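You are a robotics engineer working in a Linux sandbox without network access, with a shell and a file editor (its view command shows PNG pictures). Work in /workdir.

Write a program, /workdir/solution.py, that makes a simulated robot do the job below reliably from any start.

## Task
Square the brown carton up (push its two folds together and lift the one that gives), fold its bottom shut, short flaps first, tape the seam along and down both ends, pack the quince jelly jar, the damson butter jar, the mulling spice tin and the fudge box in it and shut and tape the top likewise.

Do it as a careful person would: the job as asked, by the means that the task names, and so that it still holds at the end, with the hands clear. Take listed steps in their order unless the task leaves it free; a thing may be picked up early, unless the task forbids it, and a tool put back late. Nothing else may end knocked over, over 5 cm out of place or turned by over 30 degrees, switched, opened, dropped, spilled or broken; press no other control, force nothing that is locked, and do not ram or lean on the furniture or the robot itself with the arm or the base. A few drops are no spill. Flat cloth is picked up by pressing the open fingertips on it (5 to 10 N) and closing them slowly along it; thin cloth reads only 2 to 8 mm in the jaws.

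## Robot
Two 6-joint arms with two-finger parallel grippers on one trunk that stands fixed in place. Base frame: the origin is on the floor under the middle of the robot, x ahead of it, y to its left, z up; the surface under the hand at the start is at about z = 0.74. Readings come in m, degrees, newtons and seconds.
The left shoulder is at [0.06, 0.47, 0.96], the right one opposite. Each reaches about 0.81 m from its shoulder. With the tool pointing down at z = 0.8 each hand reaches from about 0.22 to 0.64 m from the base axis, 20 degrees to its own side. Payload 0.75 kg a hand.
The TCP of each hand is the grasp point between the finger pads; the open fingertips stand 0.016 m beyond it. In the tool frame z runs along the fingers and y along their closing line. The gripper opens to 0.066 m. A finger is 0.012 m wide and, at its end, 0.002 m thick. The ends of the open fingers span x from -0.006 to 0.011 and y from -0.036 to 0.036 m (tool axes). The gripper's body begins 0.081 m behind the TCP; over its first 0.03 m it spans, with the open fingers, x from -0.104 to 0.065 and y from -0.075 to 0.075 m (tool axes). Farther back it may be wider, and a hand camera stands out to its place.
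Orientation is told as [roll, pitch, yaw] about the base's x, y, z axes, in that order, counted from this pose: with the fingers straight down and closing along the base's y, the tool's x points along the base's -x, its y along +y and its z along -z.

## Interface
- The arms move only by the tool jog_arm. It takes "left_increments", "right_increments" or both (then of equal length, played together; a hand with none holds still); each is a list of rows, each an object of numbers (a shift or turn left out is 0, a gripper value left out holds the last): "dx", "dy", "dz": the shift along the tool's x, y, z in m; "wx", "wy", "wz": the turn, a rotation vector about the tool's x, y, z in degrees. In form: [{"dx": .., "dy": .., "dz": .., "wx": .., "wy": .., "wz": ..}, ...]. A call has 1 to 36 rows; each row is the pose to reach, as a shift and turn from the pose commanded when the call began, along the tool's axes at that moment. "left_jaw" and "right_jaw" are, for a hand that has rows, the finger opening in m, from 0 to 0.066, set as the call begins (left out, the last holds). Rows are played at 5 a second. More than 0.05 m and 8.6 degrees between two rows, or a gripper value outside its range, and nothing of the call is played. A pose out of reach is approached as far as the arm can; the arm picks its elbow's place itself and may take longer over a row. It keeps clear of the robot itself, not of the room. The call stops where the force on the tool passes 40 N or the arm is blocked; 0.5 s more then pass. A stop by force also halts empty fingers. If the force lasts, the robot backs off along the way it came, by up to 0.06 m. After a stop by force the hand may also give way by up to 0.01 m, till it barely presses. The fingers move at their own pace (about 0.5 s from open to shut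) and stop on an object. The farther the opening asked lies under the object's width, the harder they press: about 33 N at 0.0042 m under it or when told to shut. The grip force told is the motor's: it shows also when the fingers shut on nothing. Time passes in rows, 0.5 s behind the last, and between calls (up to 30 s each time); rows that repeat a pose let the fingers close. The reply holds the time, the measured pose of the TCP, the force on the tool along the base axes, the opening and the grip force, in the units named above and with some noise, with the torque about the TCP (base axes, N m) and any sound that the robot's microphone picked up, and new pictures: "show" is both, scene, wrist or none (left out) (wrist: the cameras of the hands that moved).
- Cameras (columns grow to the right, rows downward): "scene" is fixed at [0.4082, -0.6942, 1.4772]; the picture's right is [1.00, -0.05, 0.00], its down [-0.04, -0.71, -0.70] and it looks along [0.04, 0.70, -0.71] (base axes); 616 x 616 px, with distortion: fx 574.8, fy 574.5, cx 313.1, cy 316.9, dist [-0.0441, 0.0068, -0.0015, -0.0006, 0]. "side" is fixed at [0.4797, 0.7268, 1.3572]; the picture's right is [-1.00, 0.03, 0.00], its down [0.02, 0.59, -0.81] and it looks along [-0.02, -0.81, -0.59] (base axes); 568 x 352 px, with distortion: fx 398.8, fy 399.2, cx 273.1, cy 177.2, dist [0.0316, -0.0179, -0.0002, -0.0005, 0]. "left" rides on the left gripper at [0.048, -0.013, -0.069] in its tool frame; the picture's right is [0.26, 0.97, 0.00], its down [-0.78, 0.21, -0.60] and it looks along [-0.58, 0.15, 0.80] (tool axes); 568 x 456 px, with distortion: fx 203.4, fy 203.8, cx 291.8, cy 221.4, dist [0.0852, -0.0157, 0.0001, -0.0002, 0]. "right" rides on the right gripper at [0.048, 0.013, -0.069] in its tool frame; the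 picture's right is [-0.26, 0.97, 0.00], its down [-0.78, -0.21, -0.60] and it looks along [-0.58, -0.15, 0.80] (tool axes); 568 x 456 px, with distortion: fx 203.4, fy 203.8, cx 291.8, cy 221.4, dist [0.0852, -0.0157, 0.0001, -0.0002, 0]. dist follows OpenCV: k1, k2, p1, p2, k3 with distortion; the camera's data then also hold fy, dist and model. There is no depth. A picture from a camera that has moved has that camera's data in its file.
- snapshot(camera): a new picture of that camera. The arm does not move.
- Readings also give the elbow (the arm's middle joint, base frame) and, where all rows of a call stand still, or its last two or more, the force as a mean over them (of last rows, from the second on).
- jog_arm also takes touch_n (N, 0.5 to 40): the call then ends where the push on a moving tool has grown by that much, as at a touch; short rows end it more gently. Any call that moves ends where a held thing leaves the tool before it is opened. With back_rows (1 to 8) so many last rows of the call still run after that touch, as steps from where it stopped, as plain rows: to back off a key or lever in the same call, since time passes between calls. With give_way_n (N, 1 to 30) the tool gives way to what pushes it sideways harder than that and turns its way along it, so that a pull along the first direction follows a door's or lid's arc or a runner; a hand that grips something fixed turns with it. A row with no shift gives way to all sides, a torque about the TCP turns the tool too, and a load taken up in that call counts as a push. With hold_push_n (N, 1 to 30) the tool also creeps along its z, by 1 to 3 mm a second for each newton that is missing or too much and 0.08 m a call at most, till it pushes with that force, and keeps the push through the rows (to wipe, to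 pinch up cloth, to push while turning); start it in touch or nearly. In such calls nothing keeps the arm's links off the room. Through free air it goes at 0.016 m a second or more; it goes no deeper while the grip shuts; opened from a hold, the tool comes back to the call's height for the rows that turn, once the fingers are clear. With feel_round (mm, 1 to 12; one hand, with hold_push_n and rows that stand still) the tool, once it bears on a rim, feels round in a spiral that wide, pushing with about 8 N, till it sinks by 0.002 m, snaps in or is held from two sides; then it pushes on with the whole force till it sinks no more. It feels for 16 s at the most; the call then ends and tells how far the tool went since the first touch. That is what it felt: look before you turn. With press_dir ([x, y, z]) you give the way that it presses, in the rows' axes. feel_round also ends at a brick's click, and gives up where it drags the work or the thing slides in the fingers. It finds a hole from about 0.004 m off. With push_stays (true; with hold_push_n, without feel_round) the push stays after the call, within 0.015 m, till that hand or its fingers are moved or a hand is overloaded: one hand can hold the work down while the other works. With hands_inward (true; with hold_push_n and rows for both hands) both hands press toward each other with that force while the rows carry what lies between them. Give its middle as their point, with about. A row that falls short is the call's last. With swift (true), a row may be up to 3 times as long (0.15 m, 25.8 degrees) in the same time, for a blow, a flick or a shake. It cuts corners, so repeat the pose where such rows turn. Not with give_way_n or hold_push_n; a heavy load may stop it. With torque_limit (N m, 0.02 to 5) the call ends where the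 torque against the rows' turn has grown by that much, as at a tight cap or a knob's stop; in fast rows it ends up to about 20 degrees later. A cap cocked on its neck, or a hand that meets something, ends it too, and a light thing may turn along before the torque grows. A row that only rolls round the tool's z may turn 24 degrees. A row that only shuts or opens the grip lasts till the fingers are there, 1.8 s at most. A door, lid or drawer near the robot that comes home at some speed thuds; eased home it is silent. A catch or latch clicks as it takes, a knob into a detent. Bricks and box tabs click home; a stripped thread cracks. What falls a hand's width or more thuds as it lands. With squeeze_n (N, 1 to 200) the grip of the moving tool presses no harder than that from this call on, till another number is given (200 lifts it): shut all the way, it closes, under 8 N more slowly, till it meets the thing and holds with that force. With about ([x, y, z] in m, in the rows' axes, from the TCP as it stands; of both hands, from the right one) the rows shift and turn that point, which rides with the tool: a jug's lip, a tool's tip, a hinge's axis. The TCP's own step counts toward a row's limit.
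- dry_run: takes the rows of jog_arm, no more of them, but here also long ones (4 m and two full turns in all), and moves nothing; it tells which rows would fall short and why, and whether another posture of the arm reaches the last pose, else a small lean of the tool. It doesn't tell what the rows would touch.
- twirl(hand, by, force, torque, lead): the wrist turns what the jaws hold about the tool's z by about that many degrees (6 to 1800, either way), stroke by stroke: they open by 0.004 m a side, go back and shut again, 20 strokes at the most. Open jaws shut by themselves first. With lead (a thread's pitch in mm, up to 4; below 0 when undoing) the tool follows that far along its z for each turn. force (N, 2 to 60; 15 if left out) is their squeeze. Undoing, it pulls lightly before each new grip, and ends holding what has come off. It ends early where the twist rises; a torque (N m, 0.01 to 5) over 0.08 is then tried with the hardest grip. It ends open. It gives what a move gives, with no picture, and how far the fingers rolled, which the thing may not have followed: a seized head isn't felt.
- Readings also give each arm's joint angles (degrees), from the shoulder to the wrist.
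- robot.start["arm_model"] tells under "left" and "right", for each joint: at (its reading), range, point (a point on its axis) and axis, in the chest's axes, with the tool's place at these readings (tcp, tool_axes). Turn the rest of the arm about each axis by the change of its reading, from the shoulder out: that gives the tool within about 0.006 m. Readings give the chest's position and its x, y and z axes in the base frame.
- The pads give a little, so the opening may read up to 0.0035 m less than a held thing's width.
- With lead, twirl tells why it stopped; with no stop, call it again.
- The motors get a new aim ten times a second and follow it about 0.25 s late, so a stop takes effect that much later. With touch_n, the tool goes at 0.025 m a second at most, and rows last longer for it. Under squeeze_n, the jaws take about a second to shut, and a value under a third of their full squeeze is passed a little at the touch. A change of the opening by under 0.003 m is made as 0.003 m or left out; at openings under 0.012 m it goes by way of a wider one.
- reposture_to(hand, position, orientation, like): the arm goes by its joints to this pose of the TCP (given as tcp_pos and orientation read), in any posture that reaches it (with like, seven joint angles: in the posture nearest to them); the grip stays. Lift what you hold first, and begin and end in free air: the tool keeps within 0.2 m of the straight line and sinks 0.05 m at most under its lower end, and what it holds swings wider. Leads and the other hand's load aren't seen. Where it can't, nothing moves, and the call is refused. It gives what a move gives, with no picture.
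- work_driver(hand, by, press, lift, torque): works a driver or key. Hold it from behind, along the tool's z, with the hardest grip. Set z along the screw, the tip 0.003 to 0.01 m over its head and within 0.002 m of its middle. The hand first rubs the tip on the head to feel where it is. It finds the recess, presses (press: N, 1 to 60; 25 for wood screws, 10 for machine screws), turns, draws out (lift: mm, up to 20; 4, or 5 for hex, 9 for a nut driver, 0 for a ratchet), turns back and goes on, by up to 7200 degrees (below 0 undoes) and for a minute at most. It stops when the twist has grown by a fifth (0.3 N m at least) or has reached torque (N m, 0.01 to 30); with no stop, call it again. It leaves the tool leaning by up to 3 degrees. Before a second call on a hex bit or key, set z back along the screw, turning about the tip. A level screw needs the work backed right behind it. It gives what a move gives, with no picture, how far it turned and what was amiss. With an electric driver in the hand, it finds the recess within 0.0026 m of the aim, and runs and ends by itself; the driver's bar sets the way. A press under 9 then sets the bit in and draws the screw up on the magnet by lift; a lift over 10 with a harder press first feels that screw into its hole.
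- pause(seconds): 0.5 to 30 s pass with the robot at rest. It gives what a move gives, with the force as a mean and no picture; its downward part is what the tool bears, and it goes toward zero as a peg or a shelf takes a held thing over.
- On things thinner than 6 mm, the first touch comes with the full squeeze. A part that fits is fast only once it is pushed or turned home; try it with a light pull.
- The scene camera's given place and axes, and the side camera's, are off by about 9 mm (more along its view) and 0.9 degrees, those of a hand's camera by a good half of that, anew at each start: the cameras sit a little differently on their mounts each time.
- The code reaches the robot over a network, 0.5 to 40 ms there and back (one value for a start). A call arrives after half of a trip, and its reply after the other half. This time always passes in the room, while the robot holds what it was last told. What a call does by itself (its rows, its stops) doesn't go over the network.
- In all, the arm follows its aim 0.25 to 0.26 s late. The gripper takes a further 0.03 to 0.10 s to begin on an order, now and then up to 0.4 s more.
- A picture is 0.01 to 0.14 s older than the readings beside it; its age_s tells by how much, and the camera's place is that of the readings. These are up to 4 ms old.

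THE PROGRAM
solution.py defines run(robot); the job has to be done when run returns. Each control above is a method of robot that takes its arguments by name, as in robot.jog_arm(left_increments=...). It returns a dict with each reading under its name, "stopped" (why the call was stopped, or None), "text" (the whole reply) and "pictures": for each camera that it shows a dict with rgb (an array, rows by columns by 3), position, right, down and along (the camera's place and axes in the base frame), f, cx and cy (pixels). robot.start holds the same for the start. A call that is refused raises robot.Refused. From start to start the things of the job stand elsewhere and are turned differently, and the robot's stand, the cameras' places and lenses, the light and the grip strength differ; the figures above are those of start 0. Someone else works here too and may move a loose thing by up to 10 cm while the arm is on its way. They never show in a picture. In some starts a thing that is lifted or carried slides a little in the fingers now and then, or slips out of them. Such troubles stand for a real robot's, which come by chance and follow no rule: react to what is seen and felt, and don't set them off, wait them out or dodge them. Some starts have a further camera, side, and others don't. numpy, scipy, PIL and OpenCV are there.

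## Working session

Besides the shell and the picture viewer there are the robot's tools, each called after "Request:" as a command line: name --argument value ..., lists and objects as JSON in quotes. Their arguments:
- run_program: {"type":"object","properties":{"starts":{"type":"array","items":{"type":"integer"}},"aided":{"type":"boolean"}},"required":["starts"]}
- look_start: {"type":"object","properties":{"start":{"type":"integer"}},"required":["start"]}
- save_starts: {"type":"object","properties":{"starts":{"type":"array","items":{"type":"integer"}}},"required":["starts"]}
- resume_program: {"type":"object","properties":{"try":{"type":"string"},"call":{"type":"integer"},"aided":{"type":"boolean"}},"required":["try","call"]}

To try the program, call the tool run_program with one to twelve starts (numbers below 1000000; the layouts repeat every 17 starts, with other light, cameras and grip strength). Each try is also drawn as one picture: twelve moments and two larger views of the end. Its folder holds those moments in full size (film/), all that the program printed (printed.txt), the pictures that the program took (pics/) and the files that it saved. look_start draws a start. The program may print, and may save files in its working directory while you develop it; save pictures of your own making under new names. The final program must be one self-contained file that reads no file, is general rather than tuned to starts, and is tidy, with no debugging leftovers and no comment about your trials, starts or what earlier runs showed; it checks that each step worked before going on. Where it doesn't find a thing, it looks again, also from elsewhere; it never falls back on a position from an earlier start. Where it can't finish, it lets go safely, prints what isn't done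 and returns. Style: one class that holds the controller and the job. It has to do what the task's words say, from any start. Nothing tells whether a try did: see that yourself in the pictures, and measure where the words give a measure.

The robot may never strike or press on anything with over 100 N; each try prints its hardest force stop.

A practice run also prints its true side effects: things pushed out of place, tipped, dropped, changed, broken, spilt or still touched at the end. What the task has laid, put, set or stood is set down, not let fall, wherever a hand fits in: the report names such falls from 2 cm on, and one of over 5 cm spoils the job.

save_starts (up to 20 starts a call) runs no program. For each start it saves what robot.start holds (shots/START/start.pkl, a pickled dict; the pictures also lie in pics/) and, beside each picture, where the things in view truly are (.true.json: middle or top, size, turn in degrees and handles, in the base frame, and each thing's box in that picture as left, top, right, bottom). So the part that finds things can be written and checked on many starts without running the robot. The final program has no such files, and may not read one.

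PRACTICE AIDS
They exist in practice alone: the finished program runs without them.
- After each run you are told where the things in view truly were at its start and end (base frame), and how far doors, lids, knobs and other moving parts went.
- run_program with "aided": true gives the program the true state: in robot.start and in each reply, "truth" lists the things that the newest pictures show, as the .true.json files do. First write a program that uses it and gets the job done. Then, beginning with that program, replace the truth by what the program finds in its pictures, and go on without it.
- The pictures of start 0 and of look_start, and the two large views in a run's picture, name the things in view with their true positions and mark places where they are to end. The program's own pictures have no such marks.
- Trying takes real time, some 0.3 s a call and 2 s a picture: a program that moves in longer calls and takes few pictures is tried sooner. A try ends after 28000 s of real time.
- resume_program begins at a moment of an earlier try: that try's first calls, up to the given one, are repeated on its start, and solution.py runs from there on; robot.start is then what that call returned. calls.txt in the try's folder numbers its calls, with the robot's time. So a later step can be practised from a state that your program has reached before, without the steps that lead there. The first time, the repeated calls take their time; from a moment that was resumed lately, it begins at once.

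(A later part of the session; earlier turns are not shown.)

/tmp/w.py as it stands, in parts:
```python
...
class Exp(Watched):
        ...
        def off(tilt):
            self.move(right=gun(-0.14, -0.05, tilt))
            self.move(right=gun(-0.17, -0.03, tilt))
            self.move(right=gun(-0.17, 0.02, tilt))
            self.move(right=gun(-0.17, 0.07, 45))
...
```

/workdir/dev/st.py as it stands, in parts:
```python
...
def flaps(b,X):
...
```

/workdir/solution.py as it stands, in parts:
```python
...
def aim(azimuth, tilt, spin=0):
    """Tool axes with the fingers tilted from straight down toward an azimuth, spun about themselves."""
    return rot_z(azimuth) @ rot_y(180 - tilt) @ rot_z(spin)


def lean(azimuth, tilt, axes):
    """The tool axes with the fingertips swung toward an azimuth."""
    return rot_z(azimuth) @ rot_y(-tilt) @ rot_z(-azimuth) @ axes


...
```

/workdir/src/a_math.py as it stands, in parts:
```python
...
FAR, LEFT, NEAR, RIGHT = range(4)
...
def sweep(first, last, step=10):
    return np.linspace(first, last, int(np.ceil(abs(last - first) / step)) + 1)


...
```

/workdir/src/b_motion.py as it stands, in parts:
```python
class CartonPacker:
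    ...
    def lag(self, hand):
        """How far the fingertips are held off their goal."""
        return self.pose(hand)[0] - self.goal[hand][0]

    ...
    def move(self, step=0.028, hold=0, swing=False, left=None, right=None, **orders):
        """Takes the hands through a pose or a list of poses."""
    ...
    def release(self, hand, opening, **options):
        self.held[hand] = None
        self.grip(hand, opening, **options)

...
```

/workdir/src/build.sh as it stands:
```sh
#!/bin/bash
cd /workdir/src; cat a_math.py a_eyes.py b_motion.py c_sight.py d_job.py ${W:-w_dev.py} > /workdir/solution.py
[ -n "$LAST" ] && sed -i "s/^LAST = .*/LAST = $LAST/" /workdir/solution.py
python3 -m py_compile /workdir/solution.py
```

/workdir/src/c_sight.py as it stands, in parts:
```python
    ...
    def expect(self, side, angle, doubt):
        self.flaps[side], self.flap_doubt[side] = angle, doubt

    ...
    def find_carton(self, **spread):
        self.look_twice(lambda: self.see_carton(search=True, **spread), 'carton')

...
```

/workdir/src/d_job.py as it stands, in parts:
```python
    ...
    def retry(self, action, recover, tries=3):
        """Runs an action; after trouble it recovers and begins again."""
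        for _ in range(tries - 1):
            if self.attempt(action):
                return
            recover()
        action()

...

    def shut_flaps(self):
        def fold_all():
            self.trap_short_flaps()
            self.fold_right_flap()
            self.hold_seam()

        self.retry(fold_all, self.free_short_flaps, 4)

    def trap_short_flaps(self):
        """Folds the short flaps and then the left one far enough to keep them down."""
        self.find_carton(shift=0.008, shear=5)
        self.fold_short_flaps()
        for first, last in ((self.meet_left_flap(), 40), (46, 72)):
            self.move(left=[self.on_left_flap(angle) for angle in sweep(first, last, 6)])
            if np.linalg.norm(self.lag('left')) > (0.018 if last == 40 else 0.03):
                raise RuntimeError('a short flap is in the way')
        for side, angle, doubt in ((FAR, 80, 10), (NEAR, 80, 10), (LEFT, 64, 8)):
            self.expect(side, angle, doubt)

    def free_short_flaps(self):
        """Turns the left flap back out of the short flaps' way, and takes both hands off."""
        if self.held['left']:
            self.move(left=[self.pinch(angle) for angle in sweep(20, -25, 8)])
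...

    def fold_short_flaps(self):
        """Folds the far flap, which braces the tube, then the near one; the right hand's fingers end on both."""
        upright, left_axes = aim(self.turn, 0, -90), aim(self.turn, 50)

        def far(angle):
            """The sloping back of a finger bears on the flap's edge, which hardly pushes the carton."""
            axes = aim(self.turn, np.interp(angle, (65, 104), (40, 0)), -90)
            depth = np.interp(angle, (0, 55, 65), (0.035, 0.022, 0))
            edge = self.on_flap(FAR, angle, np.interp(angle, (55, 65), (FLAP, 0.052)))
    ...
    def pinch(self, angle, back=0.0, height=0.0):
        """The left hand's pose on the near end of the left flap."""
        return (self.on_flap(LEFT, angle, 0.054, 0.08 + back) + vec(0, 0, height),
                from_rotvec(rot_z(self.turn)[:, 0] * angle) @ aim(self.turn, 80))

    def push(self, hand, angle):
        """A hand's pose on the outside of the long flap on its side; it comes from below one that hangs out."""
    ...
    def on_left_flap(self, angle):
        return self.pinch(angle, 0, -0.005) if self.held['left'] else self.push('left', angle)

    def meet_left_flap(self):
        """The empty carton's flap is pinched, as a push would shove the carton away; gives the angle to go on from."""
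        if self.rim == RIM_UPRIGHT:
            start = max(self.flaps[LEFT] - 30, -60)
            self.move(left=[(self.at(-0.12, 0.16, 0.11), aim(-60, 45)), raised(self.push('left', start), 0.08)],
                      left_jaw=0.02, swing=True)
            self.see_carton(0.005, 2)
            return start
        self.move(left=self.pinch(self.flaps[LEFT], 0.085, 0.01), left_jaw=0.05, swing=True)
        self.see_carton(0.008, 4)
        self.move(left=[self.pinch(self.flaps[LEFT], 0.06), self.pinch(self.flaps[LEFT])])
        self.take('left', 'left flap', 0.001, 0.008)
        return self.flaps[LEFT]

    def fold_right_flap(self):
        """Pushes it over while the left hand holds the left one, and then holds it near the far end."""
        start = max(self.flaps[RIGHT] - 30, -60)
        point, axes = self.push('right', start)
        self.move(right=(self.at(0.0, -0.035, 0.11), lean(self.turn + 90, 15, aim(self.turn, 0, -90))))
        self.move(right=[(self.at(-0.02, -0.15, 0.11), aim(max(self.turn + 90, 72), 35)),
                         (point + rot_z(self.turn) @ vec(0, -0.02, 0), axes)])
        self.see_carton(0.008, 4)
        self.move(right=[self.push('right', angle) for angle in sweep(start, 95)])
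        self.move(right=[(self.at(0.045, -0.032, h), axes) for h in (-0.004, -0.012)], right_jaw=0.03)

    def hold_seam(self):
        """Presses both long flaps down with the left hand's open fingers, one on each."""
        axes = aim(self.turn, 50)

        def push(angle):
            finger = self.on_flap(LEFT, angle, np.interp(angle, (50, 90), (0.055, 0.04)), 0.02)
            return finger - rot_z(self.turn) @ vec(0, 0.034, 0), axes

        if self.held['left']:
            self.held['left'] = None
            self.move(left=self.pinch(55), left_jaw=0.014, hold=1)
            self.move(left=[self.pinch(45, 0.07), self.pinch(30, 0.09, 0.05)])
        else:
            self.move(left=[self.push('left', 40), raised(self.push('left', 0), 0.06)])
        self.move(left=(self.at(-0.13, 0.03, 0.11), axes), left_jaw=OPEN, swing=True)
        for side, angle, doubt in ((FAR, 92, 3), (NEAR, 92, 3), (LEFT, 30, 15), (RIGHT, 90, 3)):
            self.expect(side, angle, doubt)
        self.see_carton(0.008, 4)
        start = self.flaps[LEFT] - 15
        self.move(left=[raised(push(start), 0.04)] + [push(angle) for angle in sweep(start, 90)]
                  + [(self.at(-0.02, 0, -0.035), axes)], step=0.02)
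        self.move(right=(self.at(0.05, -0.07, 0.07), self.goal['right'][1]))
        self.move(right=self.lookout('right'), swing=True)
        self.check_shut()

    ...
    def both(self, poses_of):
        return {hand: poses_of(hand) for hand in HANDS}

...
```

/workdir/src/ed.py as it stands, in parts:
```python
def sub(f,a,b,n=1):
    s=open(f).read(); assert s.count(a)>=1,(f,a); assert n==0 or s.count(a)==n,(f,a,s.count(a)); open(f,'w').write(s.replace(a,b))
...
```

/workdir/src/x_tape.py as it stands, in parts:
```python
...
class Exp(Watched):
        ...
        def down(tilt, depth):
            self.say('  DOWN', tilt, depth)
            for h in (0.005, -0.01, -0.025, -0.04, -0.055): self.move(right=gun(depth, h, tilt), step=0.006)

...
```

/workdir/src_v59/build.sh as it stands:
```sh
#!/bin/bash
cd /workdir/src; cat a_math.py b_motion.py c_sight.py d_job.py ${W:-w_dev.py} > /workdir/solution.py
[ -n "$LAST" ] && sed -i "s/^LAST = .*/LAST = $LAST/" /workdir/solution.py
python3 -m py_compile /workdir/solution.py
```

```bash
cd /workdir/src; cat ed.py; python3 - <<'E'
from ed import *
s=open('d_job.py').read()
a=s.index("    def shut_flaps(self):"); b=s.index("    def fold_short_flaps(self):")
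new='''    def shut_flaps(self):
        def fold_all():
            self.find_carton(shift=0.008, shear=5)
            if self.flaps[RIGHT] < 25:  # once folded, the right flap keeps the short ones down
                self.fold_short_flaps()
            self.fold_left_flap()
            self.fold_right_flap()
            self.hold_seam()

        self.retry(fold_all, self.leave_flaps, 4)

    def leave_flaps(self):
        """Turns a pinched left flap back out of the short flaps' way, and takes both hands off."""
        if self.held['left']:
            self.move(left=[self.pinch(angle) for angle in sweep(20, -25, 8)])
            self.release('left', 0.04)
            self.move(left=[self.pinch(-15, 0.06), self.pinch(-10, 0.085, 0.03)])
            self.flaps[LEFT] = -5
        self.move(**self.both(self.way_off))
        self.flaps[:], self.flap_doubt[:] = np.clip(self.flaps, (45, -30, 45, -30), (60, 30, 60, 30)), 20

'''
s=s[:a]+new+s[b:]
old="    def meet_left_flap(self):"
new='''    def fold_left_flap(self):
        """Folds it far enough to keep the short flaps down."""
        for first, last in ((self.meet_left_flap(), 40), (46, 72)):
            self.move(left=[self.on_left_flap(angle) for angle in sweep(first, last, 6)])
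            if np.linalg.norm(self.lag('left')) > (0.018 if last == 40 else 0.03):
                raise RuntimeError('a short flap is in the way')
        for side, angle, doubt in ((FAR, 80, 10), (NEAR, 80, 10), (LEFT, 64, 8)):
            self.expect(side, angle, doubt)

'''
s=s.replace(old,new+old)
s=s.replace('''        self.move(right=[self.push('right', angle) for angle in sweep(start, 95)])
''','''        self.expect(RIGHT, 90, 3)
        self.move(right=[self.push('right', angle) for angle in sweep(start, 95)])
''')
s=s.replace('''        for side, angle, doubt in ((FAR, 92, 3), (NEAR, 92, 3), (LEFT, 30, 15), (RIGHT, 90, 3)):''','''        for side, angle, doubt in ((FAR, 92, 3), (NEAR, 92, 3), (LEFT, 30, 15)):''')
open('d_job.py','w').write(s)
E
grep -n "FAR, LEFT\|LEFT, NEAR\|^def sweep" -A4 a_math.py a_eyes.py | head -30; cat /workdir/runs/071_start210/calls.txt | sed -n 86,92p; ls /workdir/runs/071_start210
```

```text
def sub(f,a,b,n=1):
    s=open(f).read(); assert s.count(a)>=1,(f,a); assert n==0 or s.count(a)==n,(f,a,s.count(a)); open(f,'w').write(s.replace(a,b))
def between(f,a,b,new):
    s=open(f).read(); i=s.index(a); j=s.index(b,i); open(f,'w').write(s[:i]+new+s[j:])
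a_math.py:32:FAR, LEFT, NEAR, RIGHT = range(4)
a_math.py-33-
a_math.py-34-# Goods: their heights, the depth of the grip, and the place and way of the hand in the carton
a_math.py-35-GOODS = {'fudge box': 0.036, 'spice tin': 0.05, 'quince jar': 0.072, 'damson jar': 0.072}
a_math.py-36-GRIP_DEPTH = {'fudge box': 0.014, 'spice tin': 0.014, 'quince jar': 0.018, 'damson jar': 0.018}
--
a_math.py:103:def sweep(first, last, step=10):
a_math.py-104-    return np.linspace(first, last, int(np.ceil(abs(last - first) / step)) + 1)
a_math.py-105-
a_math.py-106-
a_math.py-107-def arm_chain(hand, joints):
86 121.5 s snapshot
87 121.6 s snapshot
88 124.5 s jog_arm
89 128.3 s jog_arm
90 128.3 s snapshot
91 128.4 s snapshot
92 128.5 s snapshot
calls.txt
film.png
log.pkl
looks.pkl
out.txt
printed.txt
solution.py
states.pkl
```

```bash
cd /workdir/src; sed -n 1,168p a_math.py; cat fake2.py | sed -n 1,125p
```

```text
"""Erects a flat carton, tapes its bottom, packs four goods in it and tapes its top.

A pose is a pair (point between the fingertips, tool axes). The standing carton's own
coordinates are a along the seam, b to the left of it and h up from the rim.
"""
import re
from functools import partial
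from itertools import product

import cv2
import numpy as np
from scipy.ndimage import gaussian_filter1d, maximum_filter1d
from scipy.optimize import minimize
from scipy.spatial.distance import pdist
from scipy.spatial.transform import Rotation

HANDS = ('left', 'right')
TABLE = 0.74

# Arms
SHOULDER = {'left': np.array([0.06, 0.47, 0.96]), 'right': np.array([0.06, -0.47, 0.96])}
JOINT_SIGN = {'left': np.array([-1, 1, 1, -1, 1, -1]), 'right': np.ones(6)}
JOINT_RANGE = np.array([[-175, 175], [-104, 70], [2, 178], [-175, 175], [-105, 126], [-175, 175]])
JOINT_SLACK = np.array([0, 0, 0, 5, 3, 9])
UPPER_ARM, ELBOW_OFFSET, FOREARM, WRIST_TO_TIP, TCP_TO_TIP = 0.3, 0.05955, 0.3, 0.2157, 0.016
TOOL_DOWN = np.diag([-1.0, 1.0, -1.0])
OPEN = 0.066

# Carton, between the middles of its walls
HALF_LONG, HALF_WIDE, WALL, FLAP = 0.1118, 0.0767, 0.101, 0.076
RIM_UPSIDE_DOWN, RIM_UPRIGHT, FLOOR = TABLE + 0.176, TABLE + 0.105, TABLE + 0.008
FAR, LEFT, NEAR, RIGHT = range(4)

# Goods: their heights, the depth of the grip, and the place and way of the hand in the carton
GOODS = {'fudge box': 0.036, 'spice tin': 0.05, 'quince jar': 0.072, 'damson jar': 0.072}
GRIP_DEPTH = {'fudge box': 0.014, 'spice tin': 0.014, 'quince jar': 0.018, 'damson jar': 0.018}
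PACKING = {'fudge box': (0.055, -0.018, -90, 11, 22), 'spice tin': (-0.005, -0.035, -90, 15),
           'quince jar': (-0.005, 0.032, -90, 3), 'damson jar': (-0.066, 0.0, -180, 10)}
BOARD = TABLE + 0.008

# Tape gun: u runs from the handle to the head, v across it, w up as it lies
GUN_MIDDLE_HEIGHT = TABLE + 0.029
GUN_GRIP = np.array([-0.05, -0.0165, -0.006])
GUN_ROLLER = np.array([0.1415, -0.05, 0.0])
GUN_DROOP = 48
GUN_SEAT = np.array([0.006, 0.001, 0.0035, 0, 0, 0])
GUN_WEIGHT_CENTRE = np.array([0.06, -0.02, 0.04])

# What the eyes estimate: the carton, and for each camera its mount's error, its wobble and its arm's joint errors
CAMERAS = ('scene', 'side', 'left', 'right')
X, Y, TURN, SHEAR, LIFT, TIP_A, TIP_B, FLAPS = *range(7), slice(7, 11)
MOUNT, WOBBLE, JOINTS = ({name: slice(first + 18 * k, first + 18 * k + 6) for k, name in enumerate(CAMERAS)}
                         for first in (11, 17, 23))
STATE_SIZE = 11 + 18 * len(CAMERAS)


def vec(*values):
    return np.array(values, float)


def cos(angle):
    return np.cos(np.radians(angle))


def sin(angle):
    return np.sin(np.radians(angle))


def rot_x(angle):
    return np.array([[1, 0, 0], [0, cos(angle), -sin(angle)], [0, sin(angle), cos(angle)]])


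def rot_y(angle):
    return np.array([[cos(angle), 0, sin(angle)], [0, 1, 0], [-sin(angle), 0, cos(angle)]])


def rot_z(angle):
    return np.array([[cos(angle), -sin(angle), 0], [sin(angle), cos(angle), 0], [0, 0, 1]])


def from_rotvec(turn):
    return Rotation.from_rotvec(turn, degrees=True).as_matrix()


def to_rotvec(axes):
    return Rotation.from_matrix(axes).as_rotvec(degrees=True)


def aim(azimuth, tilt, spin=0):
    """Tool axes with the fingers tilted from straight down toward an azimuth, spun about themselves."""
    return rot_z(azimuth) @ rot_y(180 - tilt) @ rot_z(spin)


def lean(azimuth, tilt, axes):
    """The tool axes with the fingertips swung toward an azimuth."""
    return rot_z(azimuth) @ rot_y(-tilt) @ rot_z(-azimuth) @ axes


def raised(pose, height):
    return pose[0] + vec(0, 0, height), pose[1]


def sweep(first, last, step=10):
    return np.linspace(first, last, int(np.ceil(abs(last - first) / step)) + 1)


def arm_chain(hand, joints):
    """The elbow, the wrist, the fingertip pose and the six joint axes."""
    q = joints * JOINT_SIGN[hand]
    waist = rot_z(q[0])
    elbow = SHOULDER[hand] + waist @ rot_y(q[1]) @ vec(ELBOW_OFFSET, 0, UPPER_ARM)
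    forearm = waist @ rot_y(q[1] + q[2])
    wrist = elbow + FOREARM * forearm[:, 2]
    rolled = forearm @ rot_z(q[3])
    tool = rolled @ rot_y(q[4]) @ rot_z(q[5])
    axes = np.array([vec(0, 0, 1), waist[:, 1], waist[:, 1], forearm[:, 2], rolled[:, 1], tool[:, 2]])
    return elbow, wrist, (wrist + WRIST_TO_TIP * tool[:, 2], tool), axes * JOINT_SIGN[hand][:, None]


def forward(hand, joints):
    return arm_chain(hand, joints)[2]


def corrected(hand, joints, errors, pose):
    """A pose that rides with the tool, after the joints have turned on by the errors."""
    before, after = forward(hand, joints), forward(hand, joints + errors)
    turn = after[1] @ before[1].T
    return after[0] + turn @ (pose[0] - before[0]), turn @ pose[1]


def inverse(hand, pose, near=None):
    """Joint angles for a pose, nearest to `near` or else with the wrist bent down; None out of reach."""
    wrist = pose[0] - WRIST_TO_TIP * pose[1][:, 2] - SHOULDER[hand]
    out, reach = np.hypot(wrist[0], wrist[1]), np.linalg.norm(wrist)
    upper, offset = np.hypot(ELBOW_OFFSET, UPPER_ARM), np.arctan2(ELBOW_OFFSET, UPPER_ARM)
    if not 0.05 < reach < upper + FOREARM:
        return None
    lift = np.arccos((upper ** 2 + reach ** 2 - FOREARM ** 2) / (2 * upper * reach))
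    bend = np.arccos((upper ** 2 + FOREARM ** 2 - reach ** 2) / (2 * upper * FOREARM))
    arm = np.degrees([np.arctan2(wrist[1], wrist[0]), np.arctan2(out, wrist[2]) - lift - offset,
                      np.pi - bend + offset])
    m = (rot_z(arm[0]) @ rot_y(arm[1] + arm[2])).T @ pose[1]
    options = [np.r_[arm, np.degrees([np.arctan2(s * m[1, 2], s * m[0, 2]), s * np.arccos(np.clip(m[2, 2], -1, 1)),
                                      np.arctan2(s * m[2, 1], -s * m[2, 0])])] * JOINT_SIGN[hand] for s in (1, -1)]
    joints = options[0]
    if near is not None:
        joints = near + min(((q - near + 180) % 360 - 180 for q in options), key=np.linalg.norm)
    return joints if np.all(np.abs(joints - np.clip(joints, *JOINT_RANGE.T)) <= JOINT_SLACK) else None


def gun_in_hand(seat):
    """The gun's middle and axes in the tool's, when it sits shifted and turned by `seat` from the aimed grip."""
    axes = from_rotvec(seat[3:]) @ (rot_y(-GUN_DROOP) @ TOOL_DOWN @ rot_z(180)).T
    return vec(0, 0, -TCP_TO_TIP) + axes @ (seat[:3] - GUN_GRIP), axes


def friction_lag(hand, joints, sense, with_gun):
    """How far each joint trails its command after turning in the given sense (-1 to 1)."""
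    elbow, wrist, (point, tool), axes = arm_chain(hand, joints)
    levers = point + tool @ GUN_WEIGHT_CENTRE - np.array([SHOULDER[hand], SHOULDER[hand], elbow, wrist, wrist, wrist])
    softness = vec(0, 0.15 - 0.1 * sense[1], 0.04, 0.65, 0.35, 1.0)
    sag = np.sum(axes * np.cross(levers, vec(0, 0, -9.81)), axis=1) * softness
    elbow, wrist = elbow - SHOULDER[hand], wrist - SHOULDER[hand]
    outward = vec(wrist[0], wrist[1], 0) / np.hypot(wrist[0], wrist[1])
    load = 9.81 * (0.775 * elbow + 1.275 * wrist + 0.063 * tool[:, 2]) @ outward
    rising = vec(-0.12, -0.55 + 0.12 * load, 0, -0.2, -0.22, -0.2)
    falling = vec(0.12, 0.4 + 0.25 * load, 0.8, 0.2, 0.22, 0.2)
    return (rising + falling) / 2 + (rising - falling) / 2 * sense + with_gun * sag
"offline reach and clearance check of solution.py with an ideal robot"
import sys,os,json,pickle,importlib.util,numpy as np
sys.path.insert(0,'/workdir/dev'); import geo
from scipy.spatial import cKDTree
sp=importlib.util.spec_from_file_location('sol','/workdir/solution.py'); S=importlib.util.module_from_spec(sp); sp.loader.exec_module(S)
from scipy.spatial.transform import Rotation as Rot
np.set_printoptions(precision=3,suppress=True,linewidth=200)
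GUN={0:(.543,-.572,-13),1:(.472,-.578,21),4:(.427,-.459,17)}
try: GUN.update({int(k):v for k,v in json.load(open('/workdir/src/guns.json')).items()})
except FileNotFoundError: pass
class Fake:
    def __init__(s,k):
        s.start=pickle.load(open(f'/workdir/shots/{k}/start.pkl','rb'))
    def snapshot(s,camera): return {'pictures':{camera:{}}}
class Job(getattr(S,"Exp",S.Watched)):
    def setup(s,k):
        s.k=k; s.warn={}; T={}
        for c in ('scene','side','left','right'):
            try:
                for t in json.load(open(f'/workdir/shots/{k}/pics/000_{c}.true.json'))['things']: T[t['name']]=t
            except FileNotFoundError: pass
        s.T0=T; s.w={h:.066 for h in S.HANDS}; s.t=0; s.cx=T['brown carton']['centre'][0]; s.opened=False
    def flag(s,what,v):
        f=sys._getframe(1)
        while f.f_code.co_name in ('move','carry','drag','grip','feel','commands','flag','plan','<dictcomp>'): f=f.f_back
        key=(s.first,f.f_code.co_name,f.f_lineno,what); s.warn[key]=min(s.warn.get(key,1e9),round(v))
    def pose(s,h):
        if not hasattr(s,'goal'): return s.read_pose(h)
        return (s.goal[h][0]+[0,.012,0],s.goal[h][1]) if h=='right' and s.first==1 and s.goal[h][0][2]>.8 else s.goal[h]
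    def lag(s,h): return np.array([0,0,-.01*(s.first in (5,16) and (S.rot_z(-s.turn)@(s.goal[h][0]-s.at(0,0,0)))[0]<-.16)])
    def read_joints(s,h): return s.joints[h] if hasattr(s,'joints') else super().read_joints(h)
    def width(s,h): return {2:.003,3:.003,8:.003,14:.003,4:.022,15:.022}.get(s.first,.052)
    def feel(s,steps,tries):
        n=1
        s.move(**{h:(s.goal[h][0]+(2 if s.first==1 else 4)*d,s.goal[h][1]) for h,d in steps.items()}); s.t+=2.5; return True
    def squeeze(s,lag): s.t+=3; return -.01
    def call(s,control,**a):
        s.n+=1; s.log.append({})
        if control=='jog_arm':
            for h in S.HANDS:
                if h+'_jaw' in a: s.w[h]=a[h+'_jaw']
                if h+'_increments' in a:
                    r=np.array([[0]*6]+[list(x.values()) for x in a[h+'_increments']]); n=len(r)-1
                    assert np.linalg.norm(np.diff(r[:,:3],axis=0),axis=1).max()<.05,'row too long '+str(np.linalg.norm(np.diff(r[:,:3],axis=0),axis=1))+str(s.joints[h])
                    R=Rot.from_rotvec(r[:,3:],degrees=True); assert np.degrees((R[:-1].inv()*R[1:]).magnitude()).max()<8.6,'row turns too far'
            s.t+=n*.2+.55
            if s.first in (5,16) and 'right_increments' in a:
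                r=s.roller(); f=sys._getframe(1)
                while f.f_code.co_name=='move': f=f.f_back
                s.rips=0 if f.f_code.co_name=='lift_gun' else s.rips+(abs(r[0])<.107 and r[2]<.02 and (r[0]>0 or r[2]<-.04 or f.f_code.co_name=='press_near_wall' or -.025<r[2]<-.019))+3*(f.f_code.co_name=='tape_seam')
        if control=='reposture_to': s.t+=2.5
        s.reading['time']=round(s.t,1); return {}
    def reach(s,h,pose,near):
        q=S.inverse(h,pose,near)
        if q is None:
            import lib0
            raise RuntimeError(f'{h} {pose[0]} z{pose[1][:,2]} q={lib0.ik(h,pose[0]-.016*pose[1][:,2],pose[1],near)}')
        return q
    def commands(s,h,path):
        r=super().commands(h,path); Q=np.array([s.joints[h]]+[c[1] for c in r]); s.cur=getattr(s,'cur',{}); s.cur[h]=path
        if s.first:
            m=np.abs(np.diff(Q,axis=0)).max()
            if m>19: s.flag(h+' fast joint',-m)
        m=np.minimum(Q-S.JOINT_RANGE[:,0],S.JOINT_RANGE[:,1]-Q)
        if m.min()<0: s.flag(h+f' limit q{m.min(0).argmin()+1}',m.min())
        if Q[:,2].min()<24: s.flag(h+' stretched',Q[:,2].min())
        if np.abs(Q[:,4]).min()<12: s.flag(h+' wrist straight',np.abs(Q[:,4]).min())
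        G=geo.hand(s.w[h])-[0,0,.016]; body=G[G[:,2]<-.05]
        for p,R in path:
            P=p+body@R.T
            d=P[:,2].min()-.74
            if d<.015: s.flag(h+' table',d*1000)
            d=np.hypot(np.maximum(P[:,0]-.18,0),np.maximum(P[:,2]-.833,0)).min()
            if d<.02: s.flag(h+' platform',d*1000)
            m=(np.abs(P[:,1]-s.T0['brown carton']['centre'][1]-.05)<.28)&(P[:,2]<1.05)
            d=((s.cx+.17-P[m,0])*.906+(P[m,2]-.74)*.42).min() if m.any() else 1
            if d<.02: s.flag(h+' leaflet',d*1000)
            P=p+G@R.T
            if s.gun is not None and s.first not in (4,5,6,15,16,17):
                U=(P-s.gun[0])@S.rot_z(s.gun[1])
                d=min(np.linalg.norm(np.maximum(np.abs(U-c)-e,0),axis=1).min() for c,e in (([-.085,-.0165,-.004],[.07,.012,.018]),([.11,-.03,0],[.043,.032,.027])));d=min(d,np.hypot(np.maximum(np.linalg.norm(U[:,:2]-[.0345,.009],axis=1)-.053,0),np.maximum(U[:,2]-.029,0)).min())
                if d<.015: s.flag(h+' gun',d*1000)
            for n,(c,y) in s.goods.items():
                if s.first>=9 and n==list(S.GOODS)[s.first-9 if s.first<13 else 0]: continue
                d=np.hypot(np.maximum(np.linalg.norm(P[:,:2]-c,axis=1)-(.036 if n[0]=='f' else .027),0),np.maximum(P[:,2]-.748-S.GOODS[n],0)).min()
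                if d<.012: s.flag(h+' '+n,d*1000)
        return r
    def move(s,*a,**k):
        s.cur={}; old=dict(s.goal); S.CartonPacker.move(s,*a,**k)
        n=max(len(v) for v in s.cur.values()); P={h:s.cur.get(h,[old[h]]*n) for h in S.HANDS}
        for i in range(n):
            C=[P[h][i][0]+(geo.hand(s.w[h])-[0,0,.016])@P[h][i][1].T for h in S.HANDS]
            d=cKDTree(C[0]).query(C[1])[0].min()
            if d<.03: s.flag('hands',d*1000)
    def view_of(s,name,p): return {'name':name}
    def calibrate_mount(s,v): pass
    def see_carton(s,*a,**k):
        if s.first==0: s.centre,s.turn=np.array(s.T0['brown carton']['centre'][:2]),0
        if s.first==1 and 'square_up' in [sys._getframe(i).f_code.co_name for i in (4,)]: s.skew=-25
        if s.first==13 and s.turn<-20 and 'A' in os.environ: s.centre,s.turn=s.top_place[0]+[.02,-.01],float(os.environ['A'])
        if s.first==2 and s.skew==5: s.skew=2
        return True
    def see_goods(s,v): s.goods={k:(np.array(s.T0[n]['centre'][:2]),s.T0[n]['yaw']) for k,n in S.TRUE_NAME.items()}; return True
    def see_good(s,n): return True
    def see_packed(s,*a): return True
    def see_gun(s,*a):
        c=s.T0['brown carton']['centre']; g=GUN.get(s.k,(c[0]+.06,max(c[1]-.43,-.62),5)); s.gun=(np.array([g[0],g[1],.769]),g[2]); return True
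    def see_gun_in_hand(s): s.gun_seat=S.GUN_SEAT+np.r_[0,0,0,eval(os.environ.get('SEAT','0,0,0'))]*(s.first in (5,16) and s.roller()[0]<-.12)
    def retry(s,a,r,tries=3): return a()
    def check_shut(s):
        super().check_shut()
        if s.first==5: s.centre=s.at(float(os.environ.get('DA',.035)),0,0)[:2]
    def shoot(s,*a): return []
os.makedirs('/tmp/fk',exist_ok=True); os.chdir('/tmp/fk'); W={}
for k in map(int,sys.argv[1:] or range(17)):
    j=Job(Fake(k)); j.setup(k)
    try: j.work(); print(k,'ok',round(j.t),end='; ')
    except Exception as e:
        import traceback; tb=[f for f in traceback.extract_tb(e.__traceback__) if f.name not in ('move','commands','reach','work','swinging_path','<module>','call')]
        print(k,'FAIL step',j.first,str(e)[:120],[(f.name,f.lineno) for f in tb][-3:]); break
    for key,v in j.warn.items(): W.setdefault(key,[]).append((k,v))
print()
for key in sorted(W):
    if key[0]<int(os.environ.get('FROM',0)): continue
    v=W[key]; print(*key,':',' '.join(f'{a}:{b}' for a,b in v) if len(v)<6 else f'{len(v)} layouts, worst {min(v,key=lambda x:x[1])}')
```

```bash
cd /workdir/src; python3 - <<'E'
from ed import *
sub('d_job.py',"lean(self.turn + 90, 15, aim(self.turn, 0, -90))))\n","lean(self.turn + 90, 15, aim(self.turn, 0, -90))), swing=True)\n")
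E
bash build.sh; time python3 fake2.py 2>&1 | tail -40
sed -i "s/^FAULTS = .*/FAULTS = {(3,'fold_right_flap'):3,(7,'slide_to_lane'):5,(8,'spread_flaps'):2,(13,'slide_to_top_place'):3,(14,'hold_seam'):3}/" ../solution.py
```

```text
0 ok 558; 1 ok 531; 2 ok 580; 3 ok 556; 4 ok 545; 5 ok 548; 6 ok 514; 7 ok 525; 8 ok 558; 9 ok 573; 10 ok 570; 11 ok 513; 12 ok 572; 13 ok 573; 14 ok 547; 15 ok 515; 16 ok 574; 
1 push_folds 1082 left quince jar : 11:8
1 push_folds 1082 right gun : 5:12 11:12
1 push_folds 1083 left quince jar : 11:8
1 push_folds 1083 right gun : 4:11 5:6 11:7 12:8
1 push_folds 1087 left quince jar : 11:8
1 push_folds 1087 right gun : 4:12 5:7 11:8 12:9
1 push_folds 1088 right gun : 4:15 5:9 11:9 12:11
1 push_folds 1091 right gun : 5:11 11:13
1 push_folds 1098 right gun : 4:12 5:7 11:8 12:9
3 fold_left_flap 1293 left platform : 13 layouts, worst (1, 20)
3 fold_right_flap 1318 right fast joint : 17 layouts, worst (1, -24)
3 fold_short_flaps 1268 hands : 17 layouts, worst (0, 15)
3 hold_seam 1344 hands : 17 layouts, worst (0, 28)
7 roll_over 1607 right gun : 4:13
9 pick 1668 left platform : 6:9
9 take 600 left platform : 6:9
10 pick 1668 left leaflet : 15:6
10 pick 1668 left quince jar : 7 layouts, worst (11, 8)
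10 pick 1670 left leaflet : 15:14
10 take 600 left leaflet : 15:6
10 take 600 left quince jar : 7 layouts, worst (11, 8)
14 fold_left_flap 1293 hands : 17 layouts, worst (1, 19)
14 fold_right_flap 1318 right fast joint : 17 layouts, worst (0, -25)
14 fold_right_flap 1318 right platform : 17 layouts, worst (1, 14)
14 fold_right_flap 1322 right platform : 13 layouts, worst (1, 19)
14 fold_short_flaps 1258 left platform : 17 layouts, worst (0, 13)
14 fold_short_flaps 1268 hands : 17 layouts, worst (0, 15)
16 hold_beside_seam 1502 hands : 0:29 2:29 7:29 14:29
16 lift_gun 1456 left fast joint : 17 layouts, worst (0, -21)
real	1m1.212s
user	1m0.582s
sys	0m0.437s
```

```bash
cd /workdir; sed -n 1316,1319p solution.py
```

```text
        point, axes = self.push('right', start)
        self.move(right=(self.at(0.0, -0.035, 0.11), lean(self.turn + 90, 15, aim(self.turn, 0, -90))), swing=True)
        self.move(right=[(self.at(-0.02, -0.15, 0.11), aim(max(self.turn + 90, 72), 35)),
                         (point + rot_z(self.turn) @ vec(0, -0.02, 0), axes)])
```

Request:
run_program --starts '[210,343,347]' --aided true

```text
start 210: the program ran to its end; ended at 618 s after 558 calls; force stops 0; side effects: none; picture: runs/072_start210/film.png
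truly, at the start (base frame, m): brown carton middle [0.37, -0.14, 0.742], turned -90.0 degrees; quince jelly jar middle [0.354, 0.187, 0.784], turned -173.0 degrees; brown carton inside top [0.325, -0.14, 0.818], turned -90.0 degrees; damson butter jar middle [0.264, 0.185, 0.784], turned -173.0 degrees; mulling spice tin middle [0.352, 0.287, 0.773], turned 173.0 degrees; fudge box middle [0.262, 0.285, 0.766], turned -176.0 degrees; brown carton left wall middle [0.37, -0.105, 0.748], turned to 2.0 degrees (shut 90.0, open 0.0); brown carton left bottom flap middle [0.285, -0.105, 0.748], turned to 0.0 degrees (shut 90.0, open 0.0); brown carton front bottom flap middle [0.281, -0.14, 0.742], turned to 0.0 degrees (shut 90.0, open 0.0); brown carton left top flap middle [0.455, -0.105, 0.748], turned to 0.0 degrees (shut 90.0, open 0.0); brown carton front top flap middle [0.459, -0.14, 0.742], turned to 0.0 degrees (shut 90.0, open 0.0); preserves board middle [0.308, 0.236, 0.744], turned -179.0 degrees; brown carton back wall middle [0.37, -0.29, 0.751], turned to 178.0 degrees (shut 90.0, open 0.0); brown carton back bottom flap middle [0.281, -0.29, 0.751], turned to 0.0 degrees (shut 90.0, open 0.0); brown carton back top flap middle [0.459, -0.29, 0.751], turned to 0.0 degrees (shut 90.0, open 0.0); brown carton right wall middle [0.37, -0.325, 0.744], turned to 2.0 degrees (shut 90.0, open 0.0)
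truly, at the end (base frame, m): brown carton middle [0.356, -0.281, 0.792], turned 144.0 degrees; quince jelly jar middle [0.418, -0.191, 0.779], turned 105.0 degrees; fudge box middle [0.446, -0.268, 0.765], turned 149.0 degrees; brown carton front top flap middle [0.371, -0.261, 0.872], turned to 41.1 degrees (shut 90.0, open 0.0); brown carton left top flap middle [0.46, -0.262, 0.841], turned to 86.6 degrees (shut 90.0, open 0.0); brown carton back top flap middle [0.435, -0.17, 0.877], turned to 26.9 degrees (shut 90.0, open 0.0); brown carton right top flap middle [0.341, -0.175, 0.842], turned to 85.5 degrees (shut 90.0, open 0.0); brown carton left wall middle [0.491, -0.284, 0.792], turned to 89.5 degrees (shut 90.0, open 0.0); brown carton right wall middle [0.31, -0.153, 0.792], turned to 89.5 degrees (shut 90.0, open 0.0); brown carton back wall middle [0.445, -0.156, 0.792], turned to 90.5 degrees (shut 90.0, open 0.0); red tape gun middle [0.461, -0.553, 0.769], turned -23.0 degrees; carton leaflet middle [0.7, -0.109, 0.873], turned -77.0 degrees; preserves board middle [0.308, 0.236, 0.744], turned -179.0 degrees
truly, parts that move: brown carton left wall turns from 90 (shut) to 0 (open) degrees: 2 at the start, 2 to 135 on the way, 89.5 at the end; brown carton left bottom flap turns from 90 (shut) to 0 (open) degrees: 0 at the start, 0 to 104.6 on the way, 89.7 at the end; brown carton front bottom flap turns from 90 (shut) to 0 (open) degrees: 0 at the start, -5.3 to 90.3 on the way, 90 at the end; brown carton left top flap turns from 90 (shut) to 0 (open) degrees: 0 at the start, -2.9 to 105.5 on the way, 86.6 at the end; brown carton front top flap turns from 90 (shut) to 0 (open) degrees: 0 at the start, -112.9 to 90.3 on the way, 41.1 at the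 end; brown carton back wall turns from 90 (shut) to 0 (open) degrees: 178 at the start, 45 to 178 on the way, 90.5 at the end; brown carton back bottom flap turns from 90 (shut) to 0 (open) degrees: 0 at the start, -24 to 90.3 on the way, 90 at the end; brown carton back top flap turns from 90 (shut) to 0 (open) degrees: 0 at the start, -109.4 to 71.6 on the way, 26.9 at the end
Trying again, as injected
Trying again, as injected
Trying again, as injected
Trying again, as injected
Trying again, as a place is out of the left arm's reach
Trying again, as injected
Trying again, as a place is out of the left arm's reach

start 343: the program ran to its end; ended at 642 s after 578 calls; force stops 0; side effects: none; picture: runs/072_start343/film.png
truly, at the start (base frame, m): brown carton middle [0.37, -0.19, 0.742], turned -90.0 degrees; quince jelly jar middle [0.373, 0.185, 0.784], turned 82.0 degrees; brown carton inside top [0.325, -0.19, 0.818], turned -90.0 degrees; damson butter jar middle [0.395, 0.272, 0.784], turned 82.0 degrees; mulling spice tin middle [0.47, 0.161, 0.773], turned 68.0 degrees; fudge box middle [0.492, 0.248, 0.766], turned 79.0 degrees; brown carton left wall middle [0.37, -0.155, 0.748], turned to 2.0 degrees (shut 90.0, open 0.0); brown carton left top flap middle [0.455, -0.155, 0.748], turned to 0.0 degrees (shut 90.0, open 0.0); preserves board middle [0.432, 0.216, 0.744], turned 76.0 degrees; brown carton front top flap middle [0.459, -0.19, 0.742], turned to 0.0 degrees (shut 90.0, open 0.0); brown carton left bottom flap middle [0.285, -0.155, 0.748], turned to 0.0 degrees (shut 90.0, open 0.0); brown carton front bottom flap middle [0.281, -0.19, 0.742], turned to 0.0 degrees (shut 90.0, open 0.0); brown carton back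 wall middle [0.37, -0.34, 0.751], turned to 178.0 degrees (shut 90.0, open 0.0); brown carton back top flap middle [0.459, -0.34, 0.751], turned to 0.0 degrees (shut 90.0, open 0.0); brown carton back bottom flap middle [0.281, -0.34, 0.751], turned to 0.0 degrees (shut 90.0, open 0.0); brown carton right wall middle [0.37, -0.375, 0.744], turned to 2.0 degrees (shut 90.0, open 0.0)
truly, at the end (base frame, m): brown carton middle [0.366, -0.291, 0.792], turned 149.0 degrees; quince jelly jar middle [0.417, -0.193, 0.779], turned 21.0 degrees; fudge box middle [0.451, -0.27, 0.765], turned -22.0 degrees; brown carton front top flap middle [0.378, -0.27, 0.872], turned to 39.8 degrees (shut 90.0, open 0.0); brown carton left top flap middle [0.468, -0.263, 0.841], turned to 86.5 degrees (shut 90.0, open 0.0); brown carton back top flap middle [0.435, -0.172, 0.878], turned to 23.6 degrees (shut 90.0, open 0.0); brown carton right top flap middle [0.341, -0.187, 0.842], turned to 85.3 degrees (shut 90.0, open 0.0); brown carton left wall middle [0.501, -0.282, 0.792], turned to 89.4 degrees (shut 90.0, open 0.0); brown carton right wall middle [0.308, -0.168, 0.792], turned to 89.4 degrees (shut 90.0, open 0.0); brown carton back wall middle [0.443, -0.159, 0.792], turned to 90.6 degrees (shut 90.0, open 0.0); carton leaflet middle [0.688, -0.175, 0.873], turned -90.0 degrees; red tape gun middle [0.434, -0.633, 0.769], turned -5.0 degrees; preserves board middle [0.432, 0.216, 0.744], turned 76.0 degrees
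truly, parts that move: brown carton left wall turns from 90 (shut) to 0 (open) degrees: 2 at the start, 2 to 135 on the way, 89.4 at the end; brown carton left top flap turns from 90 (shut) to 0 (open) degrees: 0 at the start, -2.8 to 106 on the way, 86.5 at the end; brown carton front top flap turns from 90 (shut) to 0 (open) degrees: 0 at the start, -116 to 90.3 on the way, 39.8 at the end; brown carton left bottom flap turns from 90 (shut) to 0 (open) degrees: 0 at the start, 0 to 102.4 on the way, 89.7 at the end; brown carton front bottom flap turns from 90 (shut) to 0 (open) degrees: 0 at the start, -6.4 to 90.3 on the way, 90 at the end; brown carton back wall turns from 90 (shut) to 0 (open) degrees: 178 at the start, 45 to 178 on the way, 90.6 at the end; brown carton back top flap turns from 90 (shut) to 0 (open) degrees: 0 at the start, -106.6 to 67.5 on the way, 23.6 at the end; brown carton back bottom flap turns from 90 (shut) to 0 (open) degrees: 0 at the start, -23.3 to 90.3 on the way, 90 at the end
Trying again, as injected
Trying again, as injected
Trying again, as injected
Trying again, as injected
Trying again, as a place is out of the left arm's reach
Trying again, as injected
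Trying again, as a place is out of the left arm's reach

start 347: the program ran to its end; ended at 722 s after 612 calls; force stops 0; side effects: none; picture: runs/072_start347/film.png
truly, at the start (base frame, m): brown carton middle [0.47, -0.09, 0.742], turned -90.0 degrees; quince jelly jar middle [0.573, 0.348, 0.784], turned -101.0 degrees; brown carton inside top [0.425, -0.09, 0.818], turned -90.0 degrees; damson butter jar middle [0.547, 0.262, 0.784], turned -101.0 degrees; mulling spice tin middle [0.477, 0.376, 0.773], turned -115.0 degrees; fudge box middle [0.452, 0.29, 0.766], turned -104.0 degrees; preserves board middle [0.512, 0.319, 0.744], turned -107.0 degrees; brown carton left bottom flap middle [0.385, -0.055, 0.748], turned to 0.0 degrees (shut 90.0, open 0.0); brown carton front bottom flap middle [0.381, -0.09, 0.742], turned to 0.0 degrees (shut 90.0, open 0.0); brown carton back bottom flap middle [0.381, -0.24, 0.751], turned to 0.0 degrees (shut 90.0, open 0.0); brown carton left wall middle [0.47, -0.055, 0.748], turned to 2.0 degrees (shut 90.0, open 0.0); brown carton right bottom flap middle [0.385, -0.275, 0.744], turned to -0.0 degrees (shut 90.0, open 0.0); brown carton back wall middle [0.47, -0.24, 0.751], turned to 178.0 degrees (shut 90.0, open 0.0); brown carton left top flap middle [0.555, -0.055, 0.748], turned to 0.0 degrees (shut 90.0, open 0.0); brown carton right wall middle [0.47, -0.275, 0.744], turned to 2.0 degrees (shut 90.0, open 0.0); brown carton front top flap middle [0.559, -0.09, 0.742], turned to 0.0 degrees (shut 90.0, open 0.0)
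truly, at the end (base frame, m): brown carton middle [0.326, -0.208, 0.792], turned 143.0 degrees; fudge box middle [0.413, -0.192, 0.765], turned 147.0 degrees; brown carton front top flap middle [0.349, -0.178, 0.843], turned to 89.8 degrees (shut 90.0, open 0.0); brown carton back top flap middle [0.394, -0.115, 0.843], turned to 90.2 degrees (shut 90.0, open 0.0); brown carton right top flap middle [0.313, -0.102, 0.839], turned to 89.9 degrees (shut 90.0, open 0.0); brown carton left top flap middle [0.43, -0.191, 0.839], turned to 89.9 degrees (shut 90.0, open 0.0); red tape gun middle [0.511, -0.437, 0.769], turned -12.0 degrees; brown carton back wall middle [0.418, -0.085, 0.792], turned to 90.5 degrees (shut 90.0, open 0.0); brown carton right wall middle [0.283, -0.079, 0.792], turned to 89.5 degrees (shut 90.0, open 0.0); brown carton left wall middle [0.461, -0.214, 0.792], turned to 89.5 degrees (shut 90.0, open 0.0); carton leaflet middle [0.785, -0.046, 0.873], turned -81.0 degrees
truly, parts that move: brown carton left bottom flap turns from 90 (shut) to 0 (open) degrees: 0 at the start, 0 to 106.7 on the way, 89.7 at the end; brown carton front bottom flap turns from 90 (shut) to 0 (open) degrees: 0 at the start, -6.1 to 90.3 on the way, 89.7 at the end; brown carton back bottom flap turns from 90 (shut) to 0 (open) degrees: 0 at the start, -25.2 to 90.3 on the way, 89.9 at the end; brown carton left wall turns from 90 (shut) to 0 (open) degrees: 2 at the start, 2 to 135 on the way, 89.5 at the end; brown carton right bottom flap turns from 90 (shut) to 0 (open) degrees: -0 at the start, -0 to 107 on the way, 89.7 at the end; brown carton back wall turns from 90 (shut) to 0 (open) degrees: 178 at the start, 45 to 178 on the way, 90.5 at the end; brown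 carton left top flap turns from 90 (shut) to 0 (open) degrees: 0 at the start, -3.1 to 104 on the way, 89.9 at the end; brown carton right wall turns from 90 (shut) to 0 (open) degrees: 2 at the start, 2 to 135 on the way, 89.5 at the end
Trying again, as the left arm was blocked
Trying again, as injected
Trying again, as injected
Trying again, as injected
Trying again, as injected
Trying again, as injected
Trying again, as a place is out of the left arm's reach
Trying again, as the tape did not take on the far wall
```

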